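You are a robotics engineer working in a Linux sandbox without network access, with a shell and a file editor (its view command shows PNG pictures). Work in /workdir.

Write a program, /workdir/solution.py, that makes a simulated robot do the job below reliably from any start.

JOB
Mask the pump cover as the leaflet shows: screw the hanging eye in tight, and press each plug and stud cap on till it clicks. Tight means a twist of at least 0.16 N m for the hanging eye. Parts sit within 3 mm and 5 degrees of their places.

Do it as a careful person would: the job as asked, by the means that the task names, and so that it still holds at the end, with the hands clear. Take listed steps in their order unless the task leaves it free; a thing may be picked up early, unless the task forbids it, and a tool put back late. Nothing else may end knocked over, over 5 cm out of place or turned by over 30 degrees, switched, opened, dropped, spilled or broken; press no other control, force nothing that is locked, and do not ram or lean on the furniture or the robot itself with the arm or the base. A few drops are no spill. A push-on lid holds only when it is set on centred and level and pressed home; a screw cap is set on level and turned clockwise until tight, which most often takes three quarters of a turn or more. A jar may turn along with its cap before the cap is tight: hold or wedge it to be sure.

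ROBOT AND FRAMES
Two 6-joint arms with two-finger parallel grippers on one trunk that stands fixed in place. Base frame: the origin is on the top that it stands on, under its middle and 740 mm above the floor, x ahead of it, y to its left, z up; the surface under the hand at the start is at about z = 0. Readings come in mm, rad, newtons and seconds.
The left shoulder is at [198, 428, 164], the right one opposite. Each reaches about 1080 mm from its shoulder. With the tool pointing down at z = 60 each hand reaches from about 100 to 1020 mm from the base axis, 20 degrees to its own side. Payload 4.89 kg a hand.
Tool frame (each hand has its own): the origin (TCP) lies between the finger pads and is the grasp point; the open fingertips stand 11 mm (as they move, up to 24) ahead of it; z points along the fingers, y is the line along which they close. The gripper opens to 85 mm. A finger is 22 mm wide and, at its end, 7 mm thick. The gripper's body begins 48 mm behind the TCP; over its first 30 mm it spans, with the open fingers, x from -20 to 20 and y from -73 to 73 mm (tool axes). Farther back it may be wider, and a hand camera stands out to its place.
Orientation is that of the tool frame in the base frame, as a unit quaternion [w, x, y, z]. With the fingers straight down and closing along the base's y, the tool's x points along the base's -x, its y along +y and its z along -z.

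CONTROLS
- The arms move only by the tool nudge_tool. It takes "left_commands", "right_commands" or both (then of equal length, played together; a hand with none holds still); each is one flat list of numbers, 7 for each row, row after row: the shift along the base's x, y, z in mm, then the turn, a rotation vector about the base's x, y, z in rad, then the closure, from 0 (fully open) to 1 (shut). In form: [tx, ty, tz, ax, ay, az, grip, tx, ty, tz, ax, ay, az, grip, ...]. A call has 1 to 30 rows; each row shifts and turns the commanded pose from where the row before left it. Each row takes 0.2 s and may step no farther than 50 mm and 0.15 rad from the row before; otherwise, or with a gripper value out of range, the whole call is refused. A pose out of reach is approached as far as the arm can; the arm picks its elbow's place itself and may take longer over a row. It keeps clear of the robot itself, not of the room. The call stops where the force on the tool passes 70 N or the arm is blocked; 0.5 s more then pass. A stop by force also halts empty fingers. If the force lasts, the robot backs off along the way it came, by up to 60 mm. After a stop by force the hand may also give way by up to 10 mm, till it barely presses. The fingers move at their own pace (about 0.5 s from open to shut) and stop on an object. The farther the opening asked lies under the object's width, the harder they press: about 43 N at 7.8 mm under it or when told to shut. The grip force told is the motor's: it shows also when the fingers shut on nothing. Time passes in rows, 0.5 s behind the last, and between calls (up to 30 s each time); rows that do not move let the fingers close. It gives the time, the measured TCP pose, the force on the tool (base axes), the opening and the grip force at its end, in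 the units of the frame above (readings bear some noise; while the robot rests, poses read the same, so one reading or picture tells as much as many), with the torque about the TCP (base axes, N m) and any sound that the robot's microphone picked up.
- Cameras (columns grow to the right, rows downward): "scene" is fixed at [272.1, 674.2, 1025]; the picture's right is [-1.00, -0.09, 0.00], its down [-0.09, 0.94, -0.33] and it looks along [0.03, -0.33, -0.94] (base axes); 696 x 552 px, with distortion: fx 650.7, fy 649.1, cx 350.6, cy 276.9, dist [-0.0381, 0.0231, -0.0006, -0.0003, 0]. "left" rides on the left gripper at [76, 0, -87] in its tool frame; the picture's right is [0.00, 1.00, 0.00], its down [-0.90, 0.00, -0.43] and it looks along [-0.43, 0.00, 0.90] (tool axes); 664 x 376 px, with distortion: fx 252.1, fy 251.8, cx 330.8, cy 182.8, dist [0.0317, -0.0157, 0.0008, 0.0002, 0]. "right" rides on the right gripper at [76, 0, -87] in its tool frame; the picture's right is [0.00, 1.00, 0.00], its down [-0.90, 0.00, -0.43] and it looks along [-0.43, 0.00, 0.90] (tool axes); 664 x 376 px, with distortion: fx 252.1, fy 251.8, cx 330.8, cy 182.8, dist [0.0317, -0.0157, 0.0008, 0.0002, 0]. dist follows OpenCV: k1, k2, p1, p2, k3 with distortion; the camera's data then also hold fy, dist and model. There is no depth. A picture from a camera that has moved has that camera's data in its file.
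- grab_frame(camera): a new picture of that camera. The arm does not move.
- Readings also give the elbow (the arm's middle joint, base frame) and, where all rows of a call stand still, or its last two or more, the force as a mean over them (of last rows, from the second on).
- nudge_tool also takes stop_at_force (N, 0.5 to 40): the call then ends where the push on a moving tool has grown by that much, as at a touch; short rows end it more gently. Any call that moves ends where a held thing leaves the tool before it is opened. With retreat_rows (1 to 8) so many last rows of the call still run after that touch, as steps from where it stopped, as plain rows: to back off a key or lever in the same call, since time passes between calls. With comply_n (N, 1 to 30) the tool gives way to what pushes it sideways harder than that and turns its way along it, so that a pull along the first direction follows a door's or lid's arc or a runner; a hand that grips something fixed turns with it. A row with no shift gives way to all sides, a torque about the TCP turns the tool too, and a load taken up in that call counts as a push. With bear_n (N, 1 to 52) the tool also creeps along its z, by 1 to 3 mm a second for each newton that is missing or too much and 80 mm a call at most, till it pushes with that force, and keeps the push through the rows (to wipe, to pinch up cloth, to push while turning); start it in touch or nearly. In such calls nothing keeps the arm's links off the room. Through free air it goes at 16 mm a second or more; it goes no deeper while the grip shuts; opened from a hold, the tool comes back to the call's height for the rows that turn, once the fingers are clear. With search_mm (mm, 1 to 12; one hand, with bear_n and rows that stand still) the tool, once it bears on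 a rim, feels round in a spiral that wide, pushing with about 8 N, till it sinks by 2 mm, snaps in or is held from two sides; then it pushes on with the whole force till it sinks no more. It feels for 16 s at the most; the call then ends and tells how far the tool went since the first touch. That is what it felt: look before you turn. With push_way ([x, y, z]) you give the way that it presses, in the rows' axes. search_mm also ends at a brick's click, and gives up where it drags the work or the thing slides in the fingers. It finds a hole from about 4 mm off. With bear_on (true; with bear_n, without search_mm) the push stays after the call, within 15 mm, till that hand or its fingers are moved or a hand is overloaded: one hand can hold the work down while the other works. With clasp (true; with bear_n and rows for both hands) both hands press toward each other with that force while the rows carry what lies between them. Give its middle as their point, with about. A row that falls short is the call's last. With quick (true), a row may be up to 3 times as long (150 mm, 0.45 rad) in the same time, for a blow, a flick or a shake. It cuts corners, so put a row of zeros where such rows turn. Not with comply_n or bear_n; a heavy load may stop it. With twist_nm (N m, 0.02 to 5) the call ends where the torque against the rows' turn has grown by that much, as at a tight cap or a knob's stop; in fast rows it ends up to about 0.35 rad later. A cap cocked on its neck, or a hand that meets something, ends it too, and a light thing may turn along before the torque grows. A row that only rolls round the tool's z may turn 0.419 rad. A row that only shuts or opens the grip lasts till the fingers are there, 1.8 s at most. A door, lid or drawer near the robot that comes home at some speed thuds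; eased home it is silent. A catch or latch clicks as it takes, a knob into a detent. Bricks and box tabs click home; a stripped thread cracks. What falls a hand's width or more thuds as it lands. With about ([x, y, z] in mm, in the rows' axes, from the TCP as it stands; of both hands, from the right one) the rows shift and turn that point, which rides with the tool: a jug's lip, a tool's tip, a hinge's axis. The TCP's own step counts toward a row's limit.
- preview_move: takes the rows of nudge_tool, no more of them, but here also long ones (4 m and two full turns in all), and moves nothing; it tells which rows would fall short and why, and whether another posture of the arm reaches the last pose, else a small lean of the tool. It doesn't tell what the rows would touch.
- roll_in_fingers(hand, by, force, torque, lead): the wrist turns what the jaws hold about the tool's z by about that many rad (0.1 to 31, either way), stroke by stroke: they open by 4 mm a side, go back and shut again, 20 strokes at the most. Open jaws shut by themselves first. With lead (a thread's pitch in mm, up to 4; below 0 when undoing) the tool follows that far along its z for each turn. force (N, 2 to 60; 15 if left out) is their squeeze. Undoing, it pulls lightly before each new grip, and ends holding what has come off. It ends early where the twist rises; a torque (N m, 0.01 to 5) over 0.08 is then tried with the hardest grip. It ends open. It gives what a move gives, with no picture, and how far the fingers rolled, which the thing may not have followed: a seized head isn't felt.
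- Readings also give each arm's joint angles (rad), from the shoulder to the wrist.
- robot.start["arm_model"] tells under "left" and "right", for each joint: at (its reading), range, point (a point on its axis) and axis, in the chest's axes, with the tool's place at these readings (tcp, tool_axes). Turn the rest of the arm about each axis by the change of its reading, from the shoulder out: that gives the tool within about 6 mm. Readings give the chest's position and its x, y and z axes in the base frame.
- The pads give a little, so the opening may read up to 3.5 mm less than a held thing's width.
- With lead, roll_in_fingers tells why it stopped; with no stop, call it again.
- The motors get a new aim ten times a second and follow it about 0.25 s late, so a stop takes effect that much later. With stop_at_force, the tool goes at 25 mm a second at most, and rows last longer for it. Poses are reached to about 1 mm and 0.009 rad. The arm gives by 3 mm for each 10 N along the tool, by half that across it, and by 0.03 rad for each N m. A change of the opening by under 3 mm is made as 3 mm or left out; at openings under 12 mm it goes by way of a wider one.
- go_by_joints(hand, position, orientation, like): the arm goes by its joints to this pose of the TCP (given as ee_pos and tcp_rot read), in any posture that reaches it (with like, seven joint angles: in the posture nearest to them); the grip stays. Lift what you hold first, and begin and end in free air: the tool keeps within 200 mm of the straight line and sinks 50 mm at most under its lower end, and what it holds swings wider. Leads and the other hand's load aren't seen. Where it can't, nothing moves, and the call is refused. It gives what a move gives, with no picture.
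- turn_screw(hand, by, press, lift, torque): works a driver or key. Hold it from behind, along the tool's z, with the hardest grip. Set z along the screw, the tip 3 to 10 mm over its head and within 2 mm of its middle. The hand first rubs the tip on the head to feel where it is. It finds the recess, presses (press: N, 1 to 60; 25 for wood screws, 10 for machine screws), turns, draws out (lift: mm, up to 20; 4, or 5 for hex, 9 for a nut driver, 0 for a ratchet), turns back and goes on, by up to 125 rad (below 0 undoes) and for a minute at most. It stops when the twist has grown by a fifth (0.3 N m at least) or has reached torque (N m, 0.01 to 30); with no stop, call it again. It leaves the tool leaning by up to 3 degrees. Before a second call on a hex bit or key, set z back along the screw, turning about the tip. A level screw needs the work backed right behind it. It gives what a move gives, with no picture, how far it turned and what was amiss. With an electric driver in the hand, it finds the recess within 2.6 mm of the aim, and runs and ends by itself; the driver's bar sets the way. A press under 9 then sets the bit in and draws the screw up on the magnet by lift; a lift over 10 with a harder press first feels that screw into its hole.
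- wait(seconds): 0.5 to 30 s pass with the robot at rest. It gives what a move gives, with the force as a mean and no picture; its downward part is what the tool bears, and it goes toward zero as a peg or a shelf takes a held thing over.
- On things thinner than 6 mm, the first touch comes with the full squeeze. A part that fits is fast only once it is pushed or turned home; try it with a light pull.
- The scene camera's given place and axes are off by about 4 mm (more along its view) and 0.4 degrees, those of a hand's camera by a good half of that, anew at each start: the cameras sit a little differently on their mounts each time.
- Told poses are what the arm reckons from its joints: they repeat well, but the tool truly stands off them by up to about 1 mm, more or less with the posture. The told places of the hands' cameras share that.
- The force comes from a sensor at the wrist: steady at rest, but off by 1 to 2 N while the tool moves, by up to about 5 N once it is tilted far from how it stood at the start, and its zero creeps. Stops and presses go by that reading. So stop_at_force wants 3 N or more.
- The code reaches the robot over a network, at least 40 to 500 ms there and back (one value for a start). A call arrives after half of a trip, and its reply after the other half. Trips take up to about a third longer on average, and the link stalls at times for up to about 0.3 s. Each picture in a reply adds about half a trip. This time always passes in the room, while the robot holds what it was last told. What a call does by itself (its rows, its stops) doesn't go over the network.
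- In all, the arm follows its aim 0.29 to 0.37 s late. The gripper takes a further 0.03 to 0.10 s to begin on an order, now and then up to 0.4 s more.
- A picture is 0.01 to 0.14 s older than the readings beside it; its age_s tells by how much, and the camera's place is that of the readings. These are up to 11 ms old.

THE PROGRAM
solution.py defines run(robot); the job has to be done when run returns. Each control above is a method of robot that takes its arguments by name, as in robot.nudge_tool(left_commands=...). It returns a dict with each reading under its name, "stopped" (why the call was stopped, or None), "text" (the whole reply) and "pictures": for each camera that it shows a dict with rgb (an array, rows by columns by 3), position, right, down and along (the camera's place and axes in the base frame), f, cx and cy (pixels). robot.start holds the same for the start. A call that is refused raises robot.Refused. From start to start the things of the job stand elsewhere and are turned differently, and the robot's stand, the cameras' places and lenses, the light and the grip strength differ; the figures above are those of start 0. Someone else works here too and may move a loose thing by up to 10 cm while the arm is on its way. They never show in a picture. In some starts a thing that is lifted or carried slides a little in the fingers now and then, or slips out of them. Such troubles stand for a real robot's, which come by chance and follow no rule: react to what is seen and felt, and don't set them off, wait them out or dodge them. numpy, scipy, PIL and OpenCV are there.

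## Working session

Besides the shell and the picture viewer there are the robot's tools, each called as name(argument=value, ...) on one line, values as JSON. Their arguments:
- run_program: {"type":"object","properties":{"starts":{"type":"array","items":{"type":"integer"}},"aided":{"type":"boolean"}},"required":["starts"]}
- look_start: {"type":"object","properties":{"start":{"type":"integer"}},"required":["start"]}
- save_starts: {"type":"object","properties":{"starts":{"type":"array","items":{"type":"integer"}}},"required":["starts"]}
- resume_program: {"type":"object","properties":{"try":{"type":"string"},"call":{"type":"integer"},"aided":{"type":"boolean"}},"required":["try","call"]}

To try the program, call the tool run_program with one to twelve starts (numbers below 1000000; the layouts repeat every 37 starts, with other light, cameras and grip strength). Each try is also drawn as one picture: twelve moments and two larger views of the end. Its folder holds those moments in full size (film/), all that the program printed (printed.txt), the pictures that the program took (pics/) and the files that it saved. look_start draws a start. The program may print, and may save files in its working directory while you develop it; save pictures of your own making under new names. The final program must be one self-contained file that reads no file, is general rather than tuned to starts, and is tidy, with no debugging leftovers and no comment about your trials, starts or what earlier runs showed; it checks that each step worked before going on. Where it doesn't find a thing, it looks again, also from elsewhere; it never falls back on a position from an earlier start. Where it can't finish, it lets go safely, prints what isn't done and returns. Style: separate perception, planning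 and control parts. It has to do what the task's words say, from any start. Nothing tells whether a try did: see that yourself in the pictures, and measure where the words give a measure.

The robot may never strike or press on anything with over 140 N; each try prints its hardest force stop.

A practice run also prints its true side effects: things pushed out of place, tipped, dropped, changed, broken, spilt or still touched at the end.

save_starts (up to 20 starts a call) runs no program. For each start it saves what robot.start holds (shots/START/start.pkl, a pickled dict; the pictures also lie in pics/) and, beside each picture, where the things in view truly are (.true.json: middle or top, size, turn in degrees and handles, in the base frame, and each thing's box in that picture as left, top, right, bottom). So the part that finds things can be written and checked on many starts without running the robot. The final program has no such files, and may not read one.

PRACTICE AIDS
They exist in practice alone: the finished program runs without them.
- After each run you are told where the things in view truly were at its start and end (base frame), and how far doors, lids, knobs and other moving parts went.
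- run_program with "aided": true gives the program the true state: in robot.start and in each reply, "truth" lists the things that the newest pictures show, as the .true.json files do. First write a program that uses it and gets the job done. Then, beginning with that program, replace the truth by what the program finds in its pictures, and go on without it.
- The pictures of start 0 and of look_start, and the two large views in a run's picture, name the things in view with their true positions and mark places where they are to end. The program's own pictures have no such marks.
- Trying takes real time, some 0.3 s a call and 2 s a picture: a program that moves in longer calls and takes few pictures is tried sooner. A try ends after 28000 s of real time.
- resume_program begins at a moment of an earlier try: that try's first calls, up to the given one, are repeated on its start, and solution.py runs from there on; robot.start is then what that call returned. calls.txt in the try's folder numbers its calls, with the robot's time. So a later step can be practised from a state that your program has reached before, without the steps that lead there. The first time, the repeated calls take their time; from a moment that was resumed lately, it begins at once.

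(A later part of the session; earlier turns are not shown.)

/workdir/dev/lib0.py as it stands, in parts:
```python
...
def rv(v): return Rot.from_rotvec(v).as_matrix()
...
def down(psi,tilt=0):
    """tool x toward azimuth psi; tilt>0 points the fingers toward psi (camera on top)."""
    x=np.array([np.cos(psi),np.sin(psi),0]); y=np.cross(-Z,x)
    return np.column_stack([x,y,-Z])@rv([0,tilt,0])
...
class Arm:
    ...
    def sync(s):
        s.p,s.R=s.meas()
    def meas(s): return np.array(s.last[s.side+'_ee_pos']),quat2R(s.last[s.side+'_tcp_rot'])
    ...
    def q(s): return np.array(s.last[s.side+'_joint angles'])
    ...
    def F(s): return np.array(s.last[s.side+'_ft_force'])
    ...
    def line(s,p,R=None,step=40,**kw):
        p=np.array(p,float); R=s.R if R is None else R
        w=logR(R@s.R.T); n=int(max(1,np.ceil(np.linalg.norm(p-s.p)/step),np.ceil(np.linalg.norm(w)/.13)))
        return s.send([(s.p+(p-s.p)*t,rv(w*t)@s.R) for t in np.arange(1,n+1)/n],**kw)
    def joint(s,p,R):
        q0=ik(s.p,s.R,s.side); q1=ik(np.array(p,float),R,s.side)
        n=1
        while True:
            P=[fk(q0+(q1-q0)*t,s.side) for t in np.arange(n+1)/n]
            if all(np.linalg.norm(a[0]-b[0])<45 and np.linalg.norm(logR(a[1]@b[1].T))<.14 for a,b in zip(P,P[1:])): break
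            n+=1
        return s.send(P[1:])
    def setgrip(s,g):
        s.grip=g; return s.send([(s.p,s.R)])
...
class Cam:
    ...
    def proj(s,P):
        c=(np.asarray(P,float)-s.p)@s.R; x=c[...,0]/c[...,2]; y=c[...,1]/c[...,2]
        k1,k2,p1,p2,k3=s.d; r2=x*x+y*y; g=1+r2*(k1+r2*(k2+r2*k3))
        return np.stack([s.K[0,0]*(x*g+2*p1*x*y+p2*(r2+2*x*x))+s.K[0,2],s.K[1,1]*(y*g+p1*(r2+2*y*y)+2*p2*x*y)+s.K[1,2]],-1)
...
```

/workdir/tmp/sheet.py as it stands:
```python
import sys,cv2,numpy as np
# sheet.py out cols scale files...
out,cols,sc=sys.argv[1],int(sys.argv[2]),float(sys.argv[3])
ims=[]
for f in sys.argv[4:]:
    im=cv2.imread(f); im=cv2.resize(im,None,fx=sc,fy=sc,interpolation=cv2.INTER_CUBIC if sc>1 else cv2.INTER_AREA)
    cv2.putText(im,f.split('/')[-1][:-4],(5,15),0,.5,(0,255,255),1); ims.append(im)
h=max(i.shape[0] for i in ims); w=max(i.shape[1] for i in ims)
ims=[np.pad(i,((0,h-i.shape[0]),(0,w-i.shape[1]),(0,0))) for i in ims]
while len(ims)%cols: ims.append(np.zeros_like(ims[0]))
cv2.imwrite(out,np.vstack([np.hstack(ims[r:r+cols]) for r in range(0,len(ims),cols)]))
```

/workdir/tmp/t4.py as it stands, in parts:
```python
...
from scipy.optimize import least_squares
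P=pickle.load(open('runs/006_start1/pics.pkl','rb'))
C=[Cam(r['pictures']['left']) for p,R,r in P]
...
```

```bash
cd /workdir
cat > dev/cov0.py <<'E'
from lib0 import *
import copy
from scipy.optimize import least_squares
from scipy.ndimage import map_coordinates, gaussian_filter
circ=[(0,-11.8,50,16.6),(0,-11.8,50,28.6),(0,51.3,30,4),(0,51.3,30,11.1)]
for s in(-1,1):
    circ+=[(s*67,0,38,7.26),(s*67,0,38,14.5)]+[(s*84.9,t*50.3,15,10) for t in (-1,1)]
a=np.arange(40)*2*np.pi/40; n=np.c_[np.cos(a),np.sin(a),0*a]
X0=np.vstack([np.array(c[:3])+c[3]*n for c in circ]); N0=np.tile(n,(len(circ),1))
def corr(c,v):
    k=copy.copy(c); k.p=c.p+c.R@v[:3]; k.R=c.R@rv(np.radians(v[3:6])); return k
def place(v,X): return np.asarray(X,float)@rv([0,0,np.radians(v[3])]).T+v[:3]
def fit(C,pose,cal=None,rads=(5,4,3,2,2,1.5)):
    G=[gaussian_filter(c.rgb.astype(float).mean(2),.6) for c in C]
    v=np.r_[pose,np.zeros(6) if cal is None else cal]; v0=v.copy()
    for rad in rads:
        obs=[]
        for c,g in zip(C,G):
            c=corr(c,v[4:]); u=c.proj(place(v,X0)); t=c.proj(place(v,X0+.1*np.cross(Z,N0)))-u; n=np.c_[t[:,1],-t[:,0]]; n/=np.linalg.norm(n,axis=1)[:,None]
            s=np.arange(-rad-.5,rad+.51,.25); q=u[:,None]+s[None,:,None]*n[:,None]
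            val=map_coordinates(g,[q[...,1],q[...,0]],order=3,mode='nearest'); gr=np.abs(val[:,4:]-val[:,:-4]); k=gr.argmax(1)
            ok=(gr.max(1)>5)&(k>0)&(k<gr.shape[1]-1)&(u[:,0]>3)&(u[:,0]<660)&(u[:,1]>3)&(u[:,1]<372)&(val.min(1)>30)
            obs.append((ok,n,u+s[2:-2][k][:,None]*n))
        def res(v):
            return np.concatenate([((corr(c,v[4:]).proj(place(v,X0))-e)*n).sum(1)[ok] for c,(ok,n,e) in zip(C,obs)])
        def tot(v):
            r=res(v); r=np.sign(r)*np.sqrt(2*.09*(np.sqrt(1+r*r/.09)-1))
            return np.r_[r,v[2]*2,(v[4:]-v0[4:])/[2.5,2.5,2.5,.25,.25,.25]*(2 if cal is None else 200)]
        v=least_squares(tot,v).x
    print('cover',v[:4],'cal',v[4:],np.median(abs(res(v))))
    return v[:4],v[4:]
E
cat > solution.py <<'E'
import sys; sys.path.insert(0,'/workdir/dev')
from cov0 import *
rad=np.radians
def run(robot):
    L=Arm(robot,'left'); Rr=Arm(robot,'right')
    pics=[]
    def shot():
        r=robot.grab_frame(camera='left'); pics.append((L.p.copy(),L.R.copy(),r)); return Cam(r['pictures']['left'])
    def show(tag,name=None):
        r=L.last; extra=[l for l in r['text'].split('\n') if not l.startswith(('left_','right_','chest','time','left joints'))]
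        print(tag,L.meas()[0],'cmd',L.p,'F',L.F,'w',L.w,r['left_grip_force'],extra)
    def truth(name):
        r=robot.grab_frame(camera='left'); print('   ',[(t['centre'],t['tilt']) for t in r['truth'] if t['name']==name])
    Rr.line(Rr.p+[0,-200,120])
    c=np.array([332,190,0.]); C=[]
    for psi,t,h in [(135,0,130),(135,30,120),(225,30,110),(225,-25,130),(45,0,120),(45,-25,120)]:
        R=down(rad(psi),rad(t)); p=c+[0,0,h]-R[:,2]*[1,1,0]*60
        L.joint(p,R); C.append(shot())
    pickle.dump(pics,open('pics.pkl','wb'))
    cov,cal=fit(C,[332,190,0,129])
    def pick(X,az,el,off,openw):
        R=down(rad(az+180),rad(45)); up=np.array([np.cos(rad(az))*np.cos(rad(el)),np.sin(rad(az))*np.cos(rad(el)),np.sin(rad(el))])
        corner=np.array(X)+up*off; corner[2]=1.5
        p=corner-24.4*R[:,2]+11*R[:,0]
        L.grip=1-openw/85.3
        L.line(L.p*[1,1,0]+[0,0,160]); L.joint(p+[0,0,100],R); L.line(p+[0,0,6]); shot(); show('pre')
        L.line(p-[0,0,4],step=1,stop_at_force=3); show('touch')
        L.line(L.p+[0,0,1.5]); show('up')
        L.setgrip(1); show('grip'); pm,Rm=L.meas()
        L.line(L.p+[0,0,100]); shot(); show('lift')
        return Rm.T@(np.array(X)-pm),Rm.T@up
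    def upright(a,psi):
        t=-np.arctan2(-a[0],-a[2])
        return down(rad(psi),np.arctan2(-a[0],-a[2])*-1) if abs((down(rad(psi),t)@a)[2]-1)<.01 else down(rad(psi),-t)
    def press(T,z0,z1):
        L.line(L.p*[1,1,0]+[0,0,140]); L.grip=1; R=down(rad(135)); p=np.r_[T[:2],z0+24.5]
        L.joint(p+[0,0,50],R); L.line(p); show('over')
        for k in range(int(z0-z1)):
            L.line(L.p-[0,0,1]); show('  press')
            if L.F[2]>50 or 'click' in L.last['text']: break
        L.line(L.p+[0,0,60])
    # cap
    o,a=pick((287.9,367.7,7),270.9,0,5,34); print(o,a)
    R=upright(a,45); print(R@a,R[:,2]); T=place(cov,[84.9,-50.3,0]); print(T)
    p=T+[0,0,42+14.25]-R@o
    L.joint(p+[0,0,70],R); L.line(p); shot(); show('above'); truth('stud cap')
    for k in range(16):
        L.line(L.p-[0,0,1.5]); show('  in')
        if L.F[2]>20: break
    truth('stud cap'); L.setgrip(.65); show('rel'); L.line(L.p-R[:,2]*30+[0,0,10]); truth('stud cap')
    press(T,62,28); truth('stud cap')
    # plug
    o,a=pick((356.4,357.8,7.2),255.9,7.5,10,38); print(o,a)
    R=upright(a,45); print(R@a,R[:,2]); T=place(cov,[-67,0,0]); print(T)
    T=place(cov,[67,0,0])
    p=T+[0,0,42+15.5]-R@o
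    L.joint(p+[0,0,70],R); L.line(p); shot(); show('above'); truth('small plug')
    for k in range(10):
        L.line(L.p-[0,0,1.5]); show('  in')
        if L.F[2]>10: break
    truth('small plug'); L.setgrip(.6); show('rel'); L.line(L.p-R[:,2]*30+[0,0,10]); truth('small plug')
    press(T,62,30); truth('small plug')
E
```

```text
(no output)
```

run_program(starts=[1], aided=true)

```text
start 1: the program ran to its end; ended at 160 s after 141 calls; force stops 0; side effects: none; picture: runs/007_start1/film.png
truly, at the start (base frame, mm): pump cover middle [332.0, 190.0, 25.0], turned 129.0 degrees; large plug middle [456.0, 269.0, 17.0], turned 113.0 degrees; small plug middle [356.0, 357.0, 7.0], turned 5.0 degrees; small plug middle [206.0, 317.0, 7.0], turned -70.0 degrees; stud cap middle [126.0, 178.0, 7.0], turned 21.0 degrees; stud cap middle [217.0, 271.0, 7.0], turned -111.0 degrees; stud cap middle [120.0, 226.0, 7.0], turned -132.0 degrees; stud cap middle [288.0, 367.0, 7.0], turned -89.0 degrees; hanging eye middle [427.0, 415.0, 8.0], turned 96.0 degrees; leaflet middle [504.0, -2.0, 133.0], turned -136.0 degrees; peg board middle [159.0, 103.0, 11.0], turned -135.0 degrees
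truly, at the end (base frame, mm): pump cover middle [332.0, 190.0, 25.0], turned 129.0 degrees; large plug middle [456.0, 269.0, 17.0], turned 113.0 degrees; small plug middle [288.0, 243.0, 42.0], turned 23.0 degrees; small plug middle [206.0, 317.0, 7.0], turned -70.0 degrees; stud cap middle [126.0, 178.0, 7.0], turned 21.0 degrees; stud cap middle [217.0, 271.0, 7.0], turned -111.0 degrees; stud cap middle [120.0, 226.0, 7.0], turned -132.0 degrees; hanging eye middle [427.0, 415.0, 8.0], turned 96.0 degrees; peg board middle [159.0, 103.0, 11.0], turned -135.0 degrees; plug block middle [533.0, 388.0, 11.0], turned -145.0 degrees; leaflet middle [504.0, -2.0, 133.0], turned -136.0 degrees
7.0, 7.0], 82)]
rel [300.  252.7  64.6] cmd [299.49  253.268  64.179] F [-0.2  1.   0.2] w 33.5 0.0 []
    [([289.0, 243.0, 43.0], 0), ([206.0, 317.0, 7.0], 82)]
over [288.6 241.4  86.8] cmd [288.758 241.707  86.5  ] F [ 0.3 -0.1  0.7] w 0.0 29.8 []
  press [288.5 241.4  85.9] cmd [288.758 241.707  85.5  ] F [-0.2 -0.4  0.8] w 0.0 28.8 []
  press [288.5 241.4  84.8] cmd [288.758 241.707  84.5  ] F [0.  0.4 1.1] w 0.0 28.8 []
  press [288.6 241.4  84. ] cmd [288.758 241.707  83.5  ] F [0.4 0.6 0.6] w 0.0 29.3 []
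  press [288.6 241.1  82.8] cmd [288.758 241.707  82.5  ] F [0.1 0.5 0.2] w 0.0 28.9 []
  press [288.5 241.2  82.2] cmd [288.758 241.707  81.5  ] F [-0.1  0.   1.4] w 0.0 29.4 []
  press [288.6 241.2  82.1] cmd [288.758 241.707  80.5  ] F [-0.9  0.   3.3] w 0.0 25.7 []
  press [288.8 241.1  82.1] cmd [288.758 241.707  79.5  ] F [-1.3  0.5  6.2] w 0.0 25.7 []
  press [289.  240.9  82. ] cmd [288.758 241.707  78.5  ] F [-2.3  0.2  9.2] w 0.0 26.3 []
  press [289.2 240.7  81.8] cmd [288.758 241.707  77.5  ] F [-3.3  0.6 11.8] w 0.0 26.3 []
  press [289.1 240.9  81.7] cmd [288.758 241.707  76.5  ] F [-3.  -0.8 14.7] w 0.0 25.8 []
  press [289.2 240.7  81.7] cmd [288.758 241.707  75.5  ] F [-5.2  1.  18.3] w 0.0 25.8 []
  press [289.2 240.8  81.6] cmd [288.758 241.707  74.5  ] F [-5.  -0.6 21.4] w 0.0 25.3 []
  press [289.2 240.8  81.6] cmd [288.758 241.707  73.5  ] F [-5.4 -1.3 24. ] w 0.0 26.1 []
  press [288.9 240.7  80.9] cmd [288.758 241.707  72.5  ] F [-6.7 -2.3 23.8] w 0.0 26.8 ['heard: snap']
  press [289.  240.6  80.6] cmd [288.758 241.707  71.5  ] F [-6.6  1.8 26.2] w 0.0 25.8 []
  press [289.2 240.7  80.6] cmd [288.758 241.707  70.5  ] F [-6.4 -0.5 29.8] w 0.0 26.0 []
  press [289.4 240.7  80.6] cmd [288.758 241.707  69.5  ] F [-7.6 -0.9 32.6] w 0.0 25.7 []
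  press [289.3 240.8  80.8] cmd [288.758 241.707  68.5  ] F [-8.  -0.7 35.4] w 0.0 25.8 []
  press [289.6 240.8  80.8] cmd [288.758 241.707  67.5  ] F [-8.9 -0.3 38.2] w 0.0 26.3 []
  press [289.6 240.8  80.8] cmd [288.758 241.707  66.5  ] F [-8.8 -0.3 39.4] w 0.0 26.1 []
  press [289.8 240.7  80.8] cmd [288.758 241.707  65.5  ] F [-10.4  -0.2  43.9] w 0.0 26.3 []
  press [289.7 240.7  80.8] cmd [288.758 241.707  64.5  ] F [-8.7  1.6 46.3] w 0.0 26.1 []
  press [289.7 240.7  80.8] cmd [288.758 241.707  63.5  ] F [-9.1  1.8 49.2] w 0.0 25.8 []
  press [289.8 240.7  80.7] cmd [288.758 241.707  62.5  ] F [-9.7  2.1 52.4] w 0.0 25.6 []
    [([288.0, 243.0, 42.0], 0), ([206.0, 317.0, 7.0], 82)]
```

```bash
cd /workdir; head -95 runs/007_start1/printed.txt | sed 's/cmd \[[^]]*\]//' | cut -c1-150 | awk '!/press/ || NR%2==0'; ls runs/007_start1/pics/*.png | tail -14 | tr '\n' ' '; python3 tmp/sheet.py tmp/a.png 3 0.95 $(ls runs/007_start1/pics/*left.png | tail -n +8 | sed -n '1,3p;6,7p;8,10p;14p')
```

```text
cover [331.734 190.306   0.451 129.898] cal [-3.842 -0.489  0.631 -0.044  0.106 -0.247] 0.24650353612376394
pre [287.6 353.6  32.8]  F [-0.3 -0.4  0.1] w 33.9 0.1 []
STOP stopped in row 10 (left hand): the force on the tool changed by as much as was asked; the commanded pose now lies on the row's line, as far along
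touch [288.5 353.5  24.2]  F [-0.3 -0.3  0.7] w 33.9 0.2 ["stopped in row 10 (left hand): the force on the tool changed by as much as was asked; the c
up [288.5 353.4  25.4]  F [-1.3  0.2  0.5] w 33.9 0.0 []
grip [288.5 353.4  25.4]  F [-1.3  0.3  0.3] w 10.9 35.4 []
lift [288.3 353.6 125.9]  F [-1.6 -0.8 -0.8] w 10.9 36.4 []
[-2.851 -0.295 23.134] [-0.708 -0.005 -0.706]
[-0.003  0.003  1.   ] [-0.501 -0.501 -0.706]
[315.866 287.704   0.451]
STOP stopped in row 5 (left hand): the held thing left the tool; the commanded pose is now the measured one
above [329.3 299.9  71. ]  F [-1.7  0.2  0.5] w 0.0 27.4 []
    [([126.0, 178.0, 7.0], 90), ([217.0, 271.0, 7.0], 90), ([120.0, 226.0, 7.0], 90), ([292.0, 444.0, 15.0], 0)]
  in [328.9 300.2  69.4]  F [-2.3  0.8  0.6] w 0.0 28.3 []
  in [329.  300.4  68.6]  F [-2.3  0.6  0.4] w 0.0 27.8 []
  in [328.9 300.1  66.1]  F [-1.5  0.9 -0.1] w 0.0 27.5 []
  in [329.2 300.1  65.1]  F [-1.9  0.5 -0.4] w 0.0 27.9 []
  in [329.  300.1  63.6]  F [-1.4  0.4 -0.5] w 0.0 27.4 []
  in [329.  300.2  62.3]  F [-0.7  0.2 -0.3] w 0.0 27.7 []
  in [329.  300.   60.4]  F [-1.2  0.1  0.5] w 0.0 27.9 []
  in [328.9 299.9  59.4]  F [-0.9  0.5  0.8] w 0.0 27.1 []
  in [328.9 300.   57.3]  F [-0.3  0.6  0.8] w 0.0 27.7 []
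  in [328.9 300.   56.4]  F [-1.4  0.3  0.1] w 0.0 27.9 []
  in [328.9 300.1  54.5]  F [-1.4 -0.1  0.1] w 0.0 27.8 []
  in [329.  300.2  53.4]  F [-1.7  0.  -0.1] w 0.0 27.5 []
  in [329.2 300.2  51.2]  F [-1.9 -0.6  1. ] w 0.0 27.6 []
  in [329.  300.2  50.2]  F [-1.2 -0.8  1. ] w 0.0 27.1 []
  in [329.  300.2  48.9]  F [-1.2  0.1  0.2] w 0.0 26.9 []
  in [329.  300.   46.9]  F [-1.6 -0.4  0.6] w 0.0 27.5 []
    [([126.0, 178.0, 7.0], 90), ([217.0, 271.0, 7.0], 90), ([120.0, 226.0, 7.0], 90), ([292.0, 444.0, 15.0], 0)]
rel [329.  300.   46.9]  F [-1.4 -0.5  0.5] w 30.0 0.0 []
    [([126.0, 178.0, 7.0], 90), ([217.0, 271.0, 7.0], 90), ([120.0, 226.0, 7.0], 90), ([292.0, 444.0, 15.0], 0)]
over [316.  288.1  86.7]  F [-0.2  0.5  0.4] w 0.0 29.6 []
  press [315.7 288.   85.8]  F [-0.2  0.9  0.7] w 0.0 28.5 []
  press [315.7 288.   83.7]  F [-0.1  0.7  0.6] w 0.0 29.0 []
  press [315.8 288.   81.5]  F [-0.7  0.1  0.3] w 0.0 28.9 []
  press [315.8 288.   79.5]  F [-0.1 -0.6  0.6] w 0.0 29.2 []
  press [315.7 287.9  77.5]  F [0.1 0.3 0.9] w 0.0 29.0 []
  press [315.8 288.1  75.3]  F [-0.4  0.1  0.1] w 0.0 29.3 []
  press [315.6 288.   73.3]  F [-0.4  0.4  0.1] w 0.0 28.2 []
  press [315.6 287.9  71.1]  F [-0.3 -0.4  0.6] w 0.0 28.9 []
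  press [315.8 287.8  69.1]  F [ 0.1 -0.2  0.4] w 0.0 29.4 []
  press [315.8 288.   67.4]  F [0.  0.6 0.6] w 0.0 29.0 []
  press [315.6 287.9  65.2]  F [ 0.  -0.1  0.3] w 0.0 29.0 []
  press [315.8 287.8  63.2]  F [-0.4 -0.2  0.3] w 0.0 28.5 []
  press [315.8 288.1  61.3]  F [-0.4 -0.1  0.1] w 0.0 28.9 []
  press [315.9 287.9  59. ]  F [-0.2  0.1 -0.3] w 0.0 29.2 []
  press [315.9 287.9  58.8]  F [-0.7  0.3  3.3] w 0.0 29.3 []
  press [315.9 287.9  58.8]  F [-2.9  0.6  9.6] w 0.0 29.0 []
  press [315.9 287.9  58.8]  F [-4.7  0.8 15.5] w 0.0 29.1 []
    [([126.0, 178.0, 7.0], 90), ([217.0, 271.0, 7.0], 90), ([120.0, 226.0, 7.0], 90), ([292.0, 444.0, 15.0], 0)]
pre [351.2 339.5  33. ]  F [ 0.  -0.3 -0.2] w 37.8 0.1 []
STOP stopped in row 10 (left hand): the force on the tool changed by as much as was asked; the commanded pose now lies on the row's line, as far along
touch [351.4 339.5  23.6]  F [-1.3 -0.7  1. ] w 37.8 0.0 ["stopped in row 10 (left hand): the force on the tool changed by as much as was asked; the c
up [351.1 339.4  24.7]  F [-1.2 -1.  -0.1] w 37.8 0.1 []
grip [351.3 339.5  25.6]  F [-0.9 -0.6 -0.5] w 17.9 35.5 []
lift [351.1 339.4 125.3]  F [-0.1 -0.9 -0.8] w 17.9 36.0 []
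[ 0.468  0.587 26.437] [-0.61  -0.003 -0.792]
[-0.002  0.002  1.   ] [-0.432 -0.432 -0.792]
[374.709 138.904   0.451]
above [299.6 253.6  79.9]  F [-0.4  1.1 -0.3] w 17.9 35.8 []
    [([288.0, 242.0, 58.0], 1), ([206.0, 317.0, 7.0], 82)]
  in [299.7 252.8  77.8]  F [-1.5  0.9 -0.4] w 17.9 35.8 []
  in [299.7 252.9  76.7]  F [-0.8  1.1 -0.2] w 17.9 35.8 []
  in [299.8 253.   74.6]  F [-0.8  0.4  0. ] w 17.9 35.7 []
  in [299.6 252.8  73.7]  F [-0.8  0.6 -0.2] w 17.9 36.0 []
  in [299.6 252.9  71.4]  F [-0.8  1.  -0.4] w 17.9 35.6 []
  in [299.7 252.7  70.2]  F [-0.3  0.9 -0.1] w 17.9 35.2 []
  in [299.8 253.   68.6]  F [-0.5  1.3  0.5] w 18.3 36.2 []
  in [299.7 253.   67.9]  F [-0.4  1.4  0.4] w 18.7 35.5 []
  in [299.6 253.5  65.5]  F [-0.7  2.8  0.4] w 18.7 36.1 []
  in [299.5 253.8  64.6]  F [ 0.   1.9 -0.1] w 18.7 35.6 []
    [([288.0, 242.0, 43.0], 1), ([206.0, 317.0, 7.0], 82)]
rel [300.  252.7  64.6]  F [-0.2  1.   0.2] w 33.5 0.0 []
    [([289.0, 243.0, 43.0], 0), ([206.0, 317.0, 7.0], 82)]
over [288.6 241.4  86.8]  F [ 0.3 -0.1  0.7] w 0.0 29.8 []
  press [288.5 241.4  85.9]  F [-0.2 -0.4  0.8] w 0.0 28.8 []
runs/007_start1/pics/021_left.png runs/007_start1/pics/027_left.png runs/007_start1/pics/031_left.png runs/007_start1/pics/032_left.png runs/007_start1/pics/052_left.png runs/007_start1/pics/055_left.png runs/007_start1/pics/102_left.png runs/007_start1/pics/107_left.png runs/007_start1/pics/113_left.png runs/007_start1/pics/116_left.png runs/007_start1/pics/117_left.png runs/007_start1/pics/130_left.png runs/007_start1/pics/133_left.png runs/007_start1/pics/166_left.png 
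```

View /workdir/tmp/a.png

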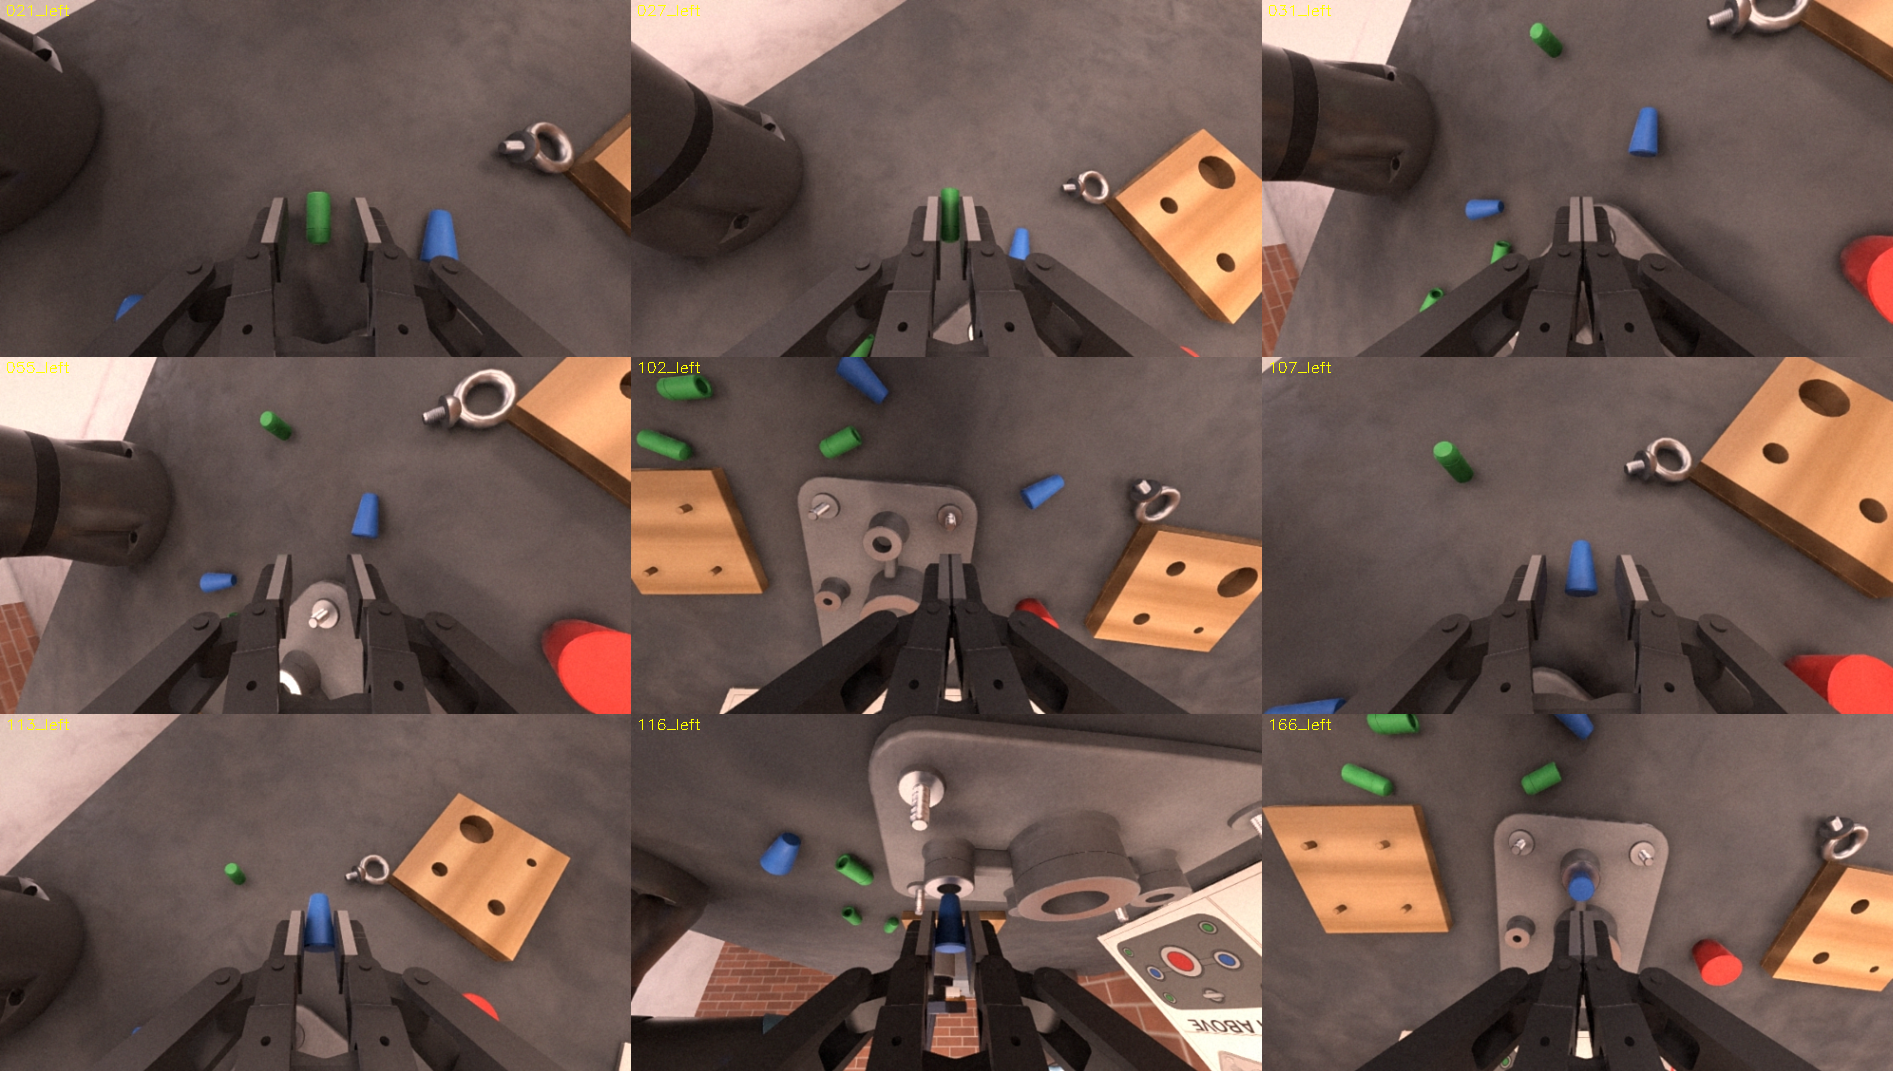

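```bash
cd /workdir
cat > solution.py <<'E'
import sys; sys.path.insert(0,'/workdir/dev')
from cov0 import *
rad=np.radians
def run(robot):
    L=Arm(robot,'left'); Rr=Arm(robot,'right')
    def shot():
        r=robot.grab_frame(camera='left'); return Cam(r['pictures']['left'])
    def show(tag,name=None):
        r=L.last; extra=[l[:60] for l in r['text'].split('\n') if not l.startswith(('left_','right_','chest','time','left joints'))]
        print(tag,L.meas()[0],'F',L.F,'w',L.w,r['left_grip_force'],extra)
    def truth(name):
        r=robot.grab_frame(camera='left'); print('   ',[(t['centre'],t['tilt']) for t in r['truth'] if t['name']==name and t['centre'][0]>250])
    Rr.line(Rr.p+[0,-200,120])
    cov=np.array([331.9,190.3,.45,129.5])
    def pick(X,az,el,off,openw,g=1):
        R=down(rad(az+180),rad(45)); up=np.array([np.cos(rad(az))*np.cos(rad(el)),np.sin(rad(az))*np.cos(rad(el)),np.sin(rad(el))])
        corner=np.array(X)+up*off; corner[2]=1.5
        p=corner-24.4*R[:,2]+11*R[:,0]
        L.grip=1-openw/85.3
        L.line(L.p*[1,1,0]+[0,0,160]); L.joint(p+[0,0,100],R); L.line(p+[0,0,6]); show('pre')
        L.line(p-[0,0,4],step=1,stop_at_force=3); show('touch')
        L.line(L.p+[0,0,1.5]); show('up')
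        L.setgrip(g); show('grip'); pm,Rm=L.meas()
        L.line(L.p+[0,0,100]); truth('stud cap'); show('lift')
        return Rm.T@(np.array(X)-pm),Rm.T@up
    o,a=pick((287.9,367.7,7),270.9,0,5,34); print(o,a)
    for k in range(3):
        L.last=robot.wait(seconds=3); show('wait'); truth('stud cap')
    for t in (15,-15,-45):
        L.line(L.p,down(rad(90.9),rad(t))); show('turn'); truth('stud cap'); print('   exp',L.meas()[0]+L.meas()[1]@o)
    R=down(rad(45),rad(-45));T=place(cov,[84.9,-50.3,0]); print(T)
    p=T+[0,0,40+14.25]-R@o
    L.joint(p+[0,0,70],R); L.line(p); show('above'); truth('stud cap')
    for k in range(18):
        L.line(L.p-[0,0,1.5]); show('  in')
        if L.F[2]>20: break
    truth('stud cap'); L.setgrip(.65); show('rel'); L.line(L.p-R[:,2]*30+[0,0,10]); truth('stud cap')
    L.line(L.p*[1,1,0]+[0,0,140]); L.grip=1; R=down(rad(135)); p=np.r_[T[:2],52+24.5]
    L.joint(p+[0,0,50],R); L.line(p); show('over')
    for k in range(20):
        L.line(L.p-[0,0,1.5]); show('  press')
        if L.F[2]>50 or 'snap' in L.last['text']: break
    L.line(L.p+[0,0,60]); truth('stud cap')
E
```

```text
(no output)
```

run_program(starts=[1], aided=true)

```text
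start 1: the program ran to its end; ended at 85 s after 70 calls; force stops 0; side effects: none; picture: runs/008_start1/film.png
truly, at the start (base frame, mm): pump cover middle [332.0, 190.0, 25.0], turned 129.0 degrees; large plug middle [456.0, 269.0, 17.0], turned 113.0 degrees; small plug middle [356.0, 357.0, 7.0], turned 5.0 degrees; small plug middle [206.0, 317.0, 7.0], turned -70.0 degrees; stud cap middle [126.0, 178.0, 7.0], turned 21.0 degrees; stud cap middle [217.0, 271.0, 7.0], turned -111.0 degrees; stud cap middle [120.0, 226.0, 7.0], turned -132.0 degrees; stud cap middle [288.0, 367.0, 7.0], turned -89.0 degrees; hanging eye middle [427.0, 415.0, 8.0], turned 96.0 degrees; leaflet middle [504.0, -2.0, 133.0], turned -136.0 degrees; peg board middle [159.0, 103.0, 11.0], turned -135.0 degrees
truly, at the end (base frame, mm): pump cover middle [331.0, 190.0, 25.0], turned 130.0 degrees; large plug middle [456.0, 269.0, 17.0], turned 113.0 degrees; small plug middle [356.0, 357.0, 7.0], turned 5.0 degrees; small plug middle [206.0, 317.0, 7.0], turned -70.0 degrees; stud cap middle [126.0, 178.0, 7.0], turned 21.0 degrees; stud cap middle [217.0, 271.0, 7.0], turned -111.0 degrees; stud cap middle [120.0, 226.0, 7.0], turned -132.0 degrees; stud cap middle [341.0, 309.0, 13.0], turned -144.0 degrees; hanging eye middle [427.0, 415.0, 8.0], turned 96.0 degrees; plug block middle [533.0, 388.0, 11.0], turned -145.0 degrees; peg board middle [159.0, 103.0, 11.0], turned -135.0 degrees; leaflet middle [504.0, -2.0, 133.0], turned -136.0 degrees
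30.2 301.2  68.6] F [-0.5  0.6 -0.5] w 12.9 36.0 []
    [([321.0, 292.0, 48.0], 21)]
  in [330.6 301.6  67.3] F [-0.1  1.7  0.3] w 14.0 35.6 []
  in [330.9 301.9  65.8] F [0.9 1.6 1.3] w 14.0 36.0 []
  in [331.1 301.8  65.4] F [1.8 2.7 3.8] w 14.0 35.5 []
  in [331.2 302.1  64.6] F [2.1 2.8 3.5] w 14.0 35.2 []
  in [331.9 302.2  63. ] F [3.3 3.4 4.5] w 14.0 35.7 []
  in [332.2 302.4  62.3] F [3.4 3.5 6.6] w 14.0 36.3 []
  in [332.5 302.6  61.1] F [3.6 3.4 7.7] w 14.0 36.0 []
  in [332.7 302.6  60.2] F [5.  4.4 9.3] w 14.0 35.9 []
  in [333.2 302.8  58.9] F [5.6 5.2 9.6] w 14.0 36.1 []
  in [333.5 303.1  58.2] F [ 7.3  6.2 11. ] w 14.0 35.9 []
  in [333.9 303.3  56.6] F [ 7.5  6.2 12.8] w 14.0 35.4 []
  in [334.4 303.4  55.4] F [ 9.4  7.3 13.4] w 14.0 35.6 []
  in [334.8 303.8  54.1] F [10.   7.8 13.7] w 14.0 35.5 []
  in [334.7 303.8  53. ] F [10.2  7.2 14.5] w 14.0 35.9 []
  in [334.5 303.8  51.1] F [ 9.9  7.6 10.5] w 14.0 36.0 []
  in [334.3 303.7  50.7] F [ 8.8  7.5 17.4] w 14.0 35.1 []
  in [334.4 303.7  50.7] F [ 7.7  7.  24.1] w 14.0 35.5 []
    [([325.0, 295.0, 31.0], 15)]
rel [334.3 303.7  50.6] F [-0.2  1.   0.6] w 30.0 0.0 []
    [([341.0, 309.0, 13.0], 133)]
over [317.  287.5  76.2] F [-0.9  0.1  0.9] w 0.0 28.6 []
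  press [317.3 287.5  74.7] F [-1.   0.4  0.4] w 0.0 28.6 []
  press [317.  287.7  73.4] F [-1.4 -0.3  0.2] w 0.0 29.0 []
  press [317.1 287.8  71.4] F [-1.5  0.7  0.8] w 0.0 29.1 []
  press [317.3 287.7  70.4] F [-1.6  0.6  0.4] w 0.0 28.5 []
  press [317.2 287.4  68.8] F [-1.2  0.5  0.2] w 0.0 28.7 []
  press [317.3 287.7  67.2] F [-1.6  0.7  0.7] w 0.0 28.8 []
  press [317.2 287.6  65.9] F [-1.5  0.4  0.1] w 0.0 28.2 []
  press [317.1 287.7  64.1] F [-0.7  0.7  0.5] w 0.0 28.2 []
  press [317.2 287.7  63. ] F [-0.8  0.5  0.6] w 0.0 28.3 []
  press [317.  287.7  61. ] F [-0.8 -0.6 -0.1] w 0.0 28.6 []
  press [317.1 287.6  60.7] F [-0.8 -0.2  2.7] w 0.0 28.7 []
  press [317.3 287.4  60.6] F [-1.6 -0.2  5.7] w 0.0 28.7 []
  press [317.9 286.9  60.4] F [-2.7 -0.6 12.2] w 0.0 28.4 []
  press [317.9 286.9  60.3] F [-3.9 -1.7 16.4] w 0.0 26.3 []
  press [317.9 286.9  60.2] F [-2.3 -0.1 19.1] w 0.0 25.5 []
  press [318.3 286.6  60.1] F [-5.6 -1.9 24.9] w 0.0 26.3 []
  press [318.3 286.6  60. ] F [-3.7 -2.2 28.4] w 0.0 25.7 []
  press [318.3 286.6  60. ] F [-5.3 -1.4 34.8] w 0.0 25.9 []
  press [318.3 286.6  59.9] F [-6.1 -1.4 38.2] w 0.0 26.2 []
  press [318.8 286.5  59.5] F [-6.9 -1.3 44. ] w 0.0 25.8 []
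    [([341.0, 309.0, 13.0], 133)]
```

```bash
cd /workdir; d=$(ls -d runs/* | tail -1); head -52 $d/printed.txt | cut -c1-130
```

```text
pre [288.3 353.7  32.7] F [-0.7  0.6  0.6] w 33.9 0.0 []
STOP stopped in row 10 (left hand): the force on the tool changed by as much as was asked; the commanded pose now lies on the row'
touch [288.1 353.5  24.1] F [-0.7  0.5  1.2] w 33.9 0.1 ['stopped in row 10 (left hand): the force on the tool changed']
up [287.9 353.4  24.9] F [-0.8 -0.1 -0.1] w 33.9 0.0 []
grip [288.1 353.8  25.9] F [-0.7  0.  -0.5] w 10.9 35.4 []
    [([288.0, 368.0, 107.0], 90)]
lift [288.2 353.7 125.5] F [-0.9 -0.2 -0.2] w 10.9 35.1 []
[-3.536  0.041 23.194] [-0.707 -0.    -0.707]
wait [288.2 353.8 125.6] F [-1.1 -0.3 -0.3] w 10.9 35.7 []
    [([288.0, 368.0, 107.0], 90)]
wait [288.3 353.8 125.7] F [-1.  -0.3 -0.5] w 10.9 35.8 []
    [([288.0, 368.0, 107.0], 90)]
wait [288.2 353.9 125.6] F [-1.1 -0.4 -0.6] w 10.9 35.9 []
    [([288.0, 368.0, 107.0], 90)]
turn [288.5 353.7 125.5] F [-0.4  0.1 -1.2] w 10.9 36.1 []
    [([288.0, 356.0, 102.0], 60)]
   exp [288.482 356.334 102.186]
turn [288.7 353.6 125.9] F [0.  0.9 0. ] w 10.9 35.4 []
    [([289.0, 344.0, 104.0], 30)]
   exp [288.961 344.141 104.431]
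turn [288.6 353.4 125. ] F [ 0.1  0.2 -0.5] w 10.9 35.4 ['left hand out of reach, approached as far as the arm can: ro']
    [([288.0, 341.0, 105.0], 21)]
   exp [288.84  340.655 105.303]
[316.71  287.806   0.45 ]
above [330.2 301.2  68.6] F [-0.5  0.6 -0.5] w 12.9 36.0 []
    [([321.0, 292.0, 48.0], 21)]
  in [330.6 301.6  67.3] F [-0.1  1.7  0.3] w 14.0 35.6 []
  in [330.9 301.9  65.8] F [0.9 1.6 1.3] w 14.0 36.0 []
  in [331.1 301.8  65.4] F [1.8 2.7 3.8] w 14.0 35.5 []
  in [331.2 302.1  64.6] F [2.1 2.8 3.5] w 14.0 35.2 []
  in [331.9 302.2  63. ] F [3.3 3.4 4.5] w 14.0 35.7 []
  in [332.2 302.4  62.3] F [3.4 3.5 6.6] w 14.0 36.3 []
  in [332.5 302.6  61.1] F [3.6 3.4 7.7] w 14.0 36.0 []
  in [332.7 302.6  60.2] F [5.  4.4 9.3] w 14.0 35.9 []
  in [333.2 302.8  58.9] F [5.6 5.2 9.6] w 14.0 36.1 []
  in [333.5 303.1  58.2] F [ 7.3  6.2 11. ] w 14.0 35.9 []
  in [333.9 303.3  56.6] F [ 7.5  6.2 12.8] w 14.0 35.4 []
  in [334.4 303.4  55.4] F [ 9.4  7.3 13.4] w 14.0 35.6 []
  in [334.8 303.8  54.1] F [10.   7.8 13.7] w 14.0 35.5 []
  in [334.7 303.8  53. ] F [10.2  7.2 14.5] w 14.0 35.9 []
  in [334.5 303.8  51.1] F [ 9.9  7.6 10.5] w 14.0 36.0 []
  in [334.3 303.7  50.7] F [ 8.8  7.5 17.4] w 14.0 35.1 []
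  in [334.4 303.7  50.7] F [ 7.7  7.  24.1] w 14.0 35.5 []
    [([325.0, 295.0, 31.0], 15)]
rel [334.3 303.7  50.6] F [-0.2  1.   0.6] w 30.0 0.0 []
    [([341.0, 309.0, 13.0], 133)]
over [317.  287.5  76.2] F [-0.9  0.1  0.9] w 0.0 28.6 []
  press [317.3 287.5  74.7] F [-1.   0.4  0.4] w 0.0 28.6 []
  press [317.  287.7  73.4] F [-1.4 -0.3  0.2] w 0.0 29.0 []
  press [317.1 287.8  71.4] F [-1.5  0.7  0.8] w 0.0 29.1 []
  press [317.3 287.7  70.4] F [-1.6  0.6  0.4] w 0.0 28.5 []
  press [317.2 287.4  68.8] F [-1.2  0.5  0.2] w 0.0 28.7 []
```

```bash
cd /workdir
cat > tmp/t5.py <<'E'
import sys,copy; sys.path.insert(0,'/workdir/dev')
from cov0 import *
P=pickle.load(open('runs/006_start1/pics.pkl','rb'))
C=[corr(Cam(r['pictures']['left']),np.array([-3,-.55,-1,0,-.15,-.1])) for p,R,r in P][:4]
def crop(i): 
    c=Cam(P[i][2]['pictures']['left']); return c.proj([427,415,8])
def T(pts): return tri(C,[(np.array(p)-[390*i,0]+.5)/3-.5-[64.5,54.5]+crop(i) for i,p in enumerate(pts)])
ring=T([(243,181),(633,184),(975,198),(1398,139)]); tip=T([(110,98),(505,79),(1075,68),(1298,268)])
print(ring,tip,np.linalg.norm(ring-tip),np.degrees(np.arctan2(*(ring-tip)[[1,0]])))
a=(ring-tip)/np.linalg.norm(ring-tip); b=np.cross(Z,a); b/=np.linalg.norm(b)
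ims=[]
for c in C:
    g=np.stack(np.meshgrid(np.arange(-42*7,24*7)/7,np.arange(-24*7,24*7)/7),-1)
    uv=c.proj(ring+g[...,:1]*a+g[...,1:]*b).astype(np.float32)
    im=cv2.remap(c.rgb[...,::-1],uv[...,0],uv[...,1],cv2.INTER_CUBIC)
    for x in range(-40,21,5): cv2.line(im,((x+42)*7,0),((x+42)*7,8),(0,255,255)); cv2.putText(im,str(x),((x+42)*7-8,20),0,.33,(0,255,255))
    for y in range(-20,21,5): cv2.line(im,(0,(24+y)*7),(8,(24+y)*7),(0,255,255)); cv2.putText(im,str(y),(10,(24+y)*7+3),0,.33,(0,255,255))
    ims.append(im)
cv2.imwrite('tmp/a.png',np.vstack([np.hstack(ims[:2]),np.hstack(ims[2:])]))
E
python3 tmp/t5.py
```

```text
[433.851 417.072   7.522] [401.377 413.091  13.132] 33.194908467915184 6.988265699150048
```

View /workdir/tmp/a.png

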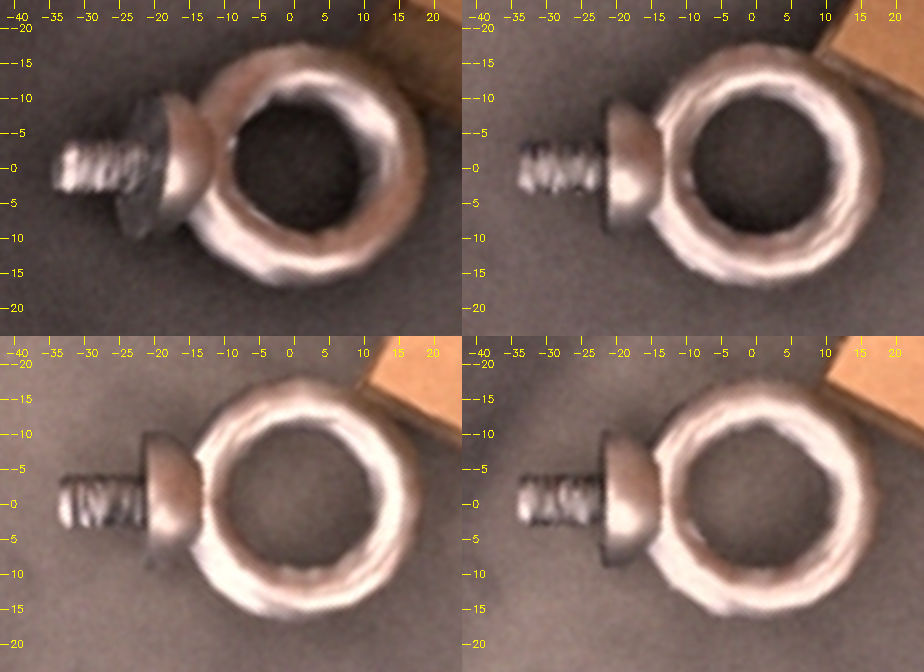

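```bash
cd /workdir
cat > dev/exp.py <<'E'
from cov0 import *
rad=np.radians
class X:
    def __init__(s,robot,side='left'):
        s.robot=robot; s.side=side; s.L=Arm(robot,side); s.O=Arm(robot,'right' if side=='left' else 'left')
    def shot(s):
        return Cam(s.robot.grab_frame(camera=s.side)['pictures'][s.side])
    def show(s,tag):
        L=s.L; r=L.last; extra=[l[:200] for l in r['text'].split('\n') if not l.startswith(('left_','right_','chest','time','left joints','right joints'))]
        print(tag,L.meas()[0],'F',L.F,'M',r[s.side+'_moment'],'w',L.w,extra or '')
    def truth(s,name):
        r=s.robot.grab_frame(camera=s.side); print('   ',[(t['centre'],t['yaw'],t['tilt']) for t in r['truth'] if t['name']==name])
    def calib(s,pose):
        C=[]; L=s.L
        for psi,t,h,d in [(135,0,130,(0,0)),(135,25,120,(-70,-70)),(135,25,120,(70,70)),(225,25,110,(0,0)),(45,-25,130,(0,0)),(45,0,120,(0,0))]:
            R=down(rad(psi),rad(t)); p=np.r_[pose[:2],h]-R[:,2]*[1,1,0]*60+np.r_[d,0]
            L.joint(p,R); C.append(s.shot()); print(L.err())
        return fit(C,pose)
E
cat > solution.py <<'E'
import sys; sys.path.insert(0,'/workdir/dev')
from exp import *
def run(robot):
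    x=X(robot); L=x.L; show=x.show; truth=x.truth
    x.O.line(x.O.p+[0,0,120]); x.O.line(x.O.p+[0,-200,0])
    cov,cal=x.calib(np.array([247.5,247.5,0,-135]))
    up=np.array([np.cos(rad(28))*np.cos(rad(10)),np.sin(rad(28))*np.cos(rad(10)),-np.sin(rad(10))])
    ring=np.array([383,224,8.])+8*up
    R=down(rad(208),rad(50)); corner=ring*[1,1,0]+[0,0,1.]
    p=corner-22.8*R[:,2]+11*R[:,0]
    L.grip=1-52/85.3
    L.line(L.p*[1,1,0]+[0,0,160]); L.joint(p+[0,0,100],R); L.line(p+[0,0,6]); show('pre'); truth('hanging eye')
    L.line(p-[0,0,5],step=1,stop_at_force=3); show('touch')
    L.line(L.p+[0,0,2]); show('up')
    L.setgrip(1); show('grip'); pm,Rm=L.meas(); truth('hanging eye')
    o,a=Rm.T@(ring-pm),Rm.T@up
    L.line(L.p+[0,0,120]); truth('hanging eye'); show('lift')
    R=down(rad(45),-np.arctan2(-a[0],-a[2])); print(R@a); T=place(cov,[0,51.3,0]); print(T)
    p=T+[0,0,33+35]-R@o; print(ik(p,R,'left'))
    L.joint(p+[0,0,70],R); L.line(p); show('above'); truth('hanging eye'); print(L.err(), L.meas()[0]+L.meas()[1]@(o-8*a))
    for k in range(18):
        L.line(L.p-[0,0,1]); show('  in')
        if L.F[2]>7: break
    truth('hanging eye')
    L.last=robot.nudge_tool(left_commands=[0,0,0,0,0,0,1]*2,bear_n=10,search_mm=4,push_way=[0,0,-1]); show('search'); truth('hanging eye'); L.sync()
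E
```

```text
(no output)
```

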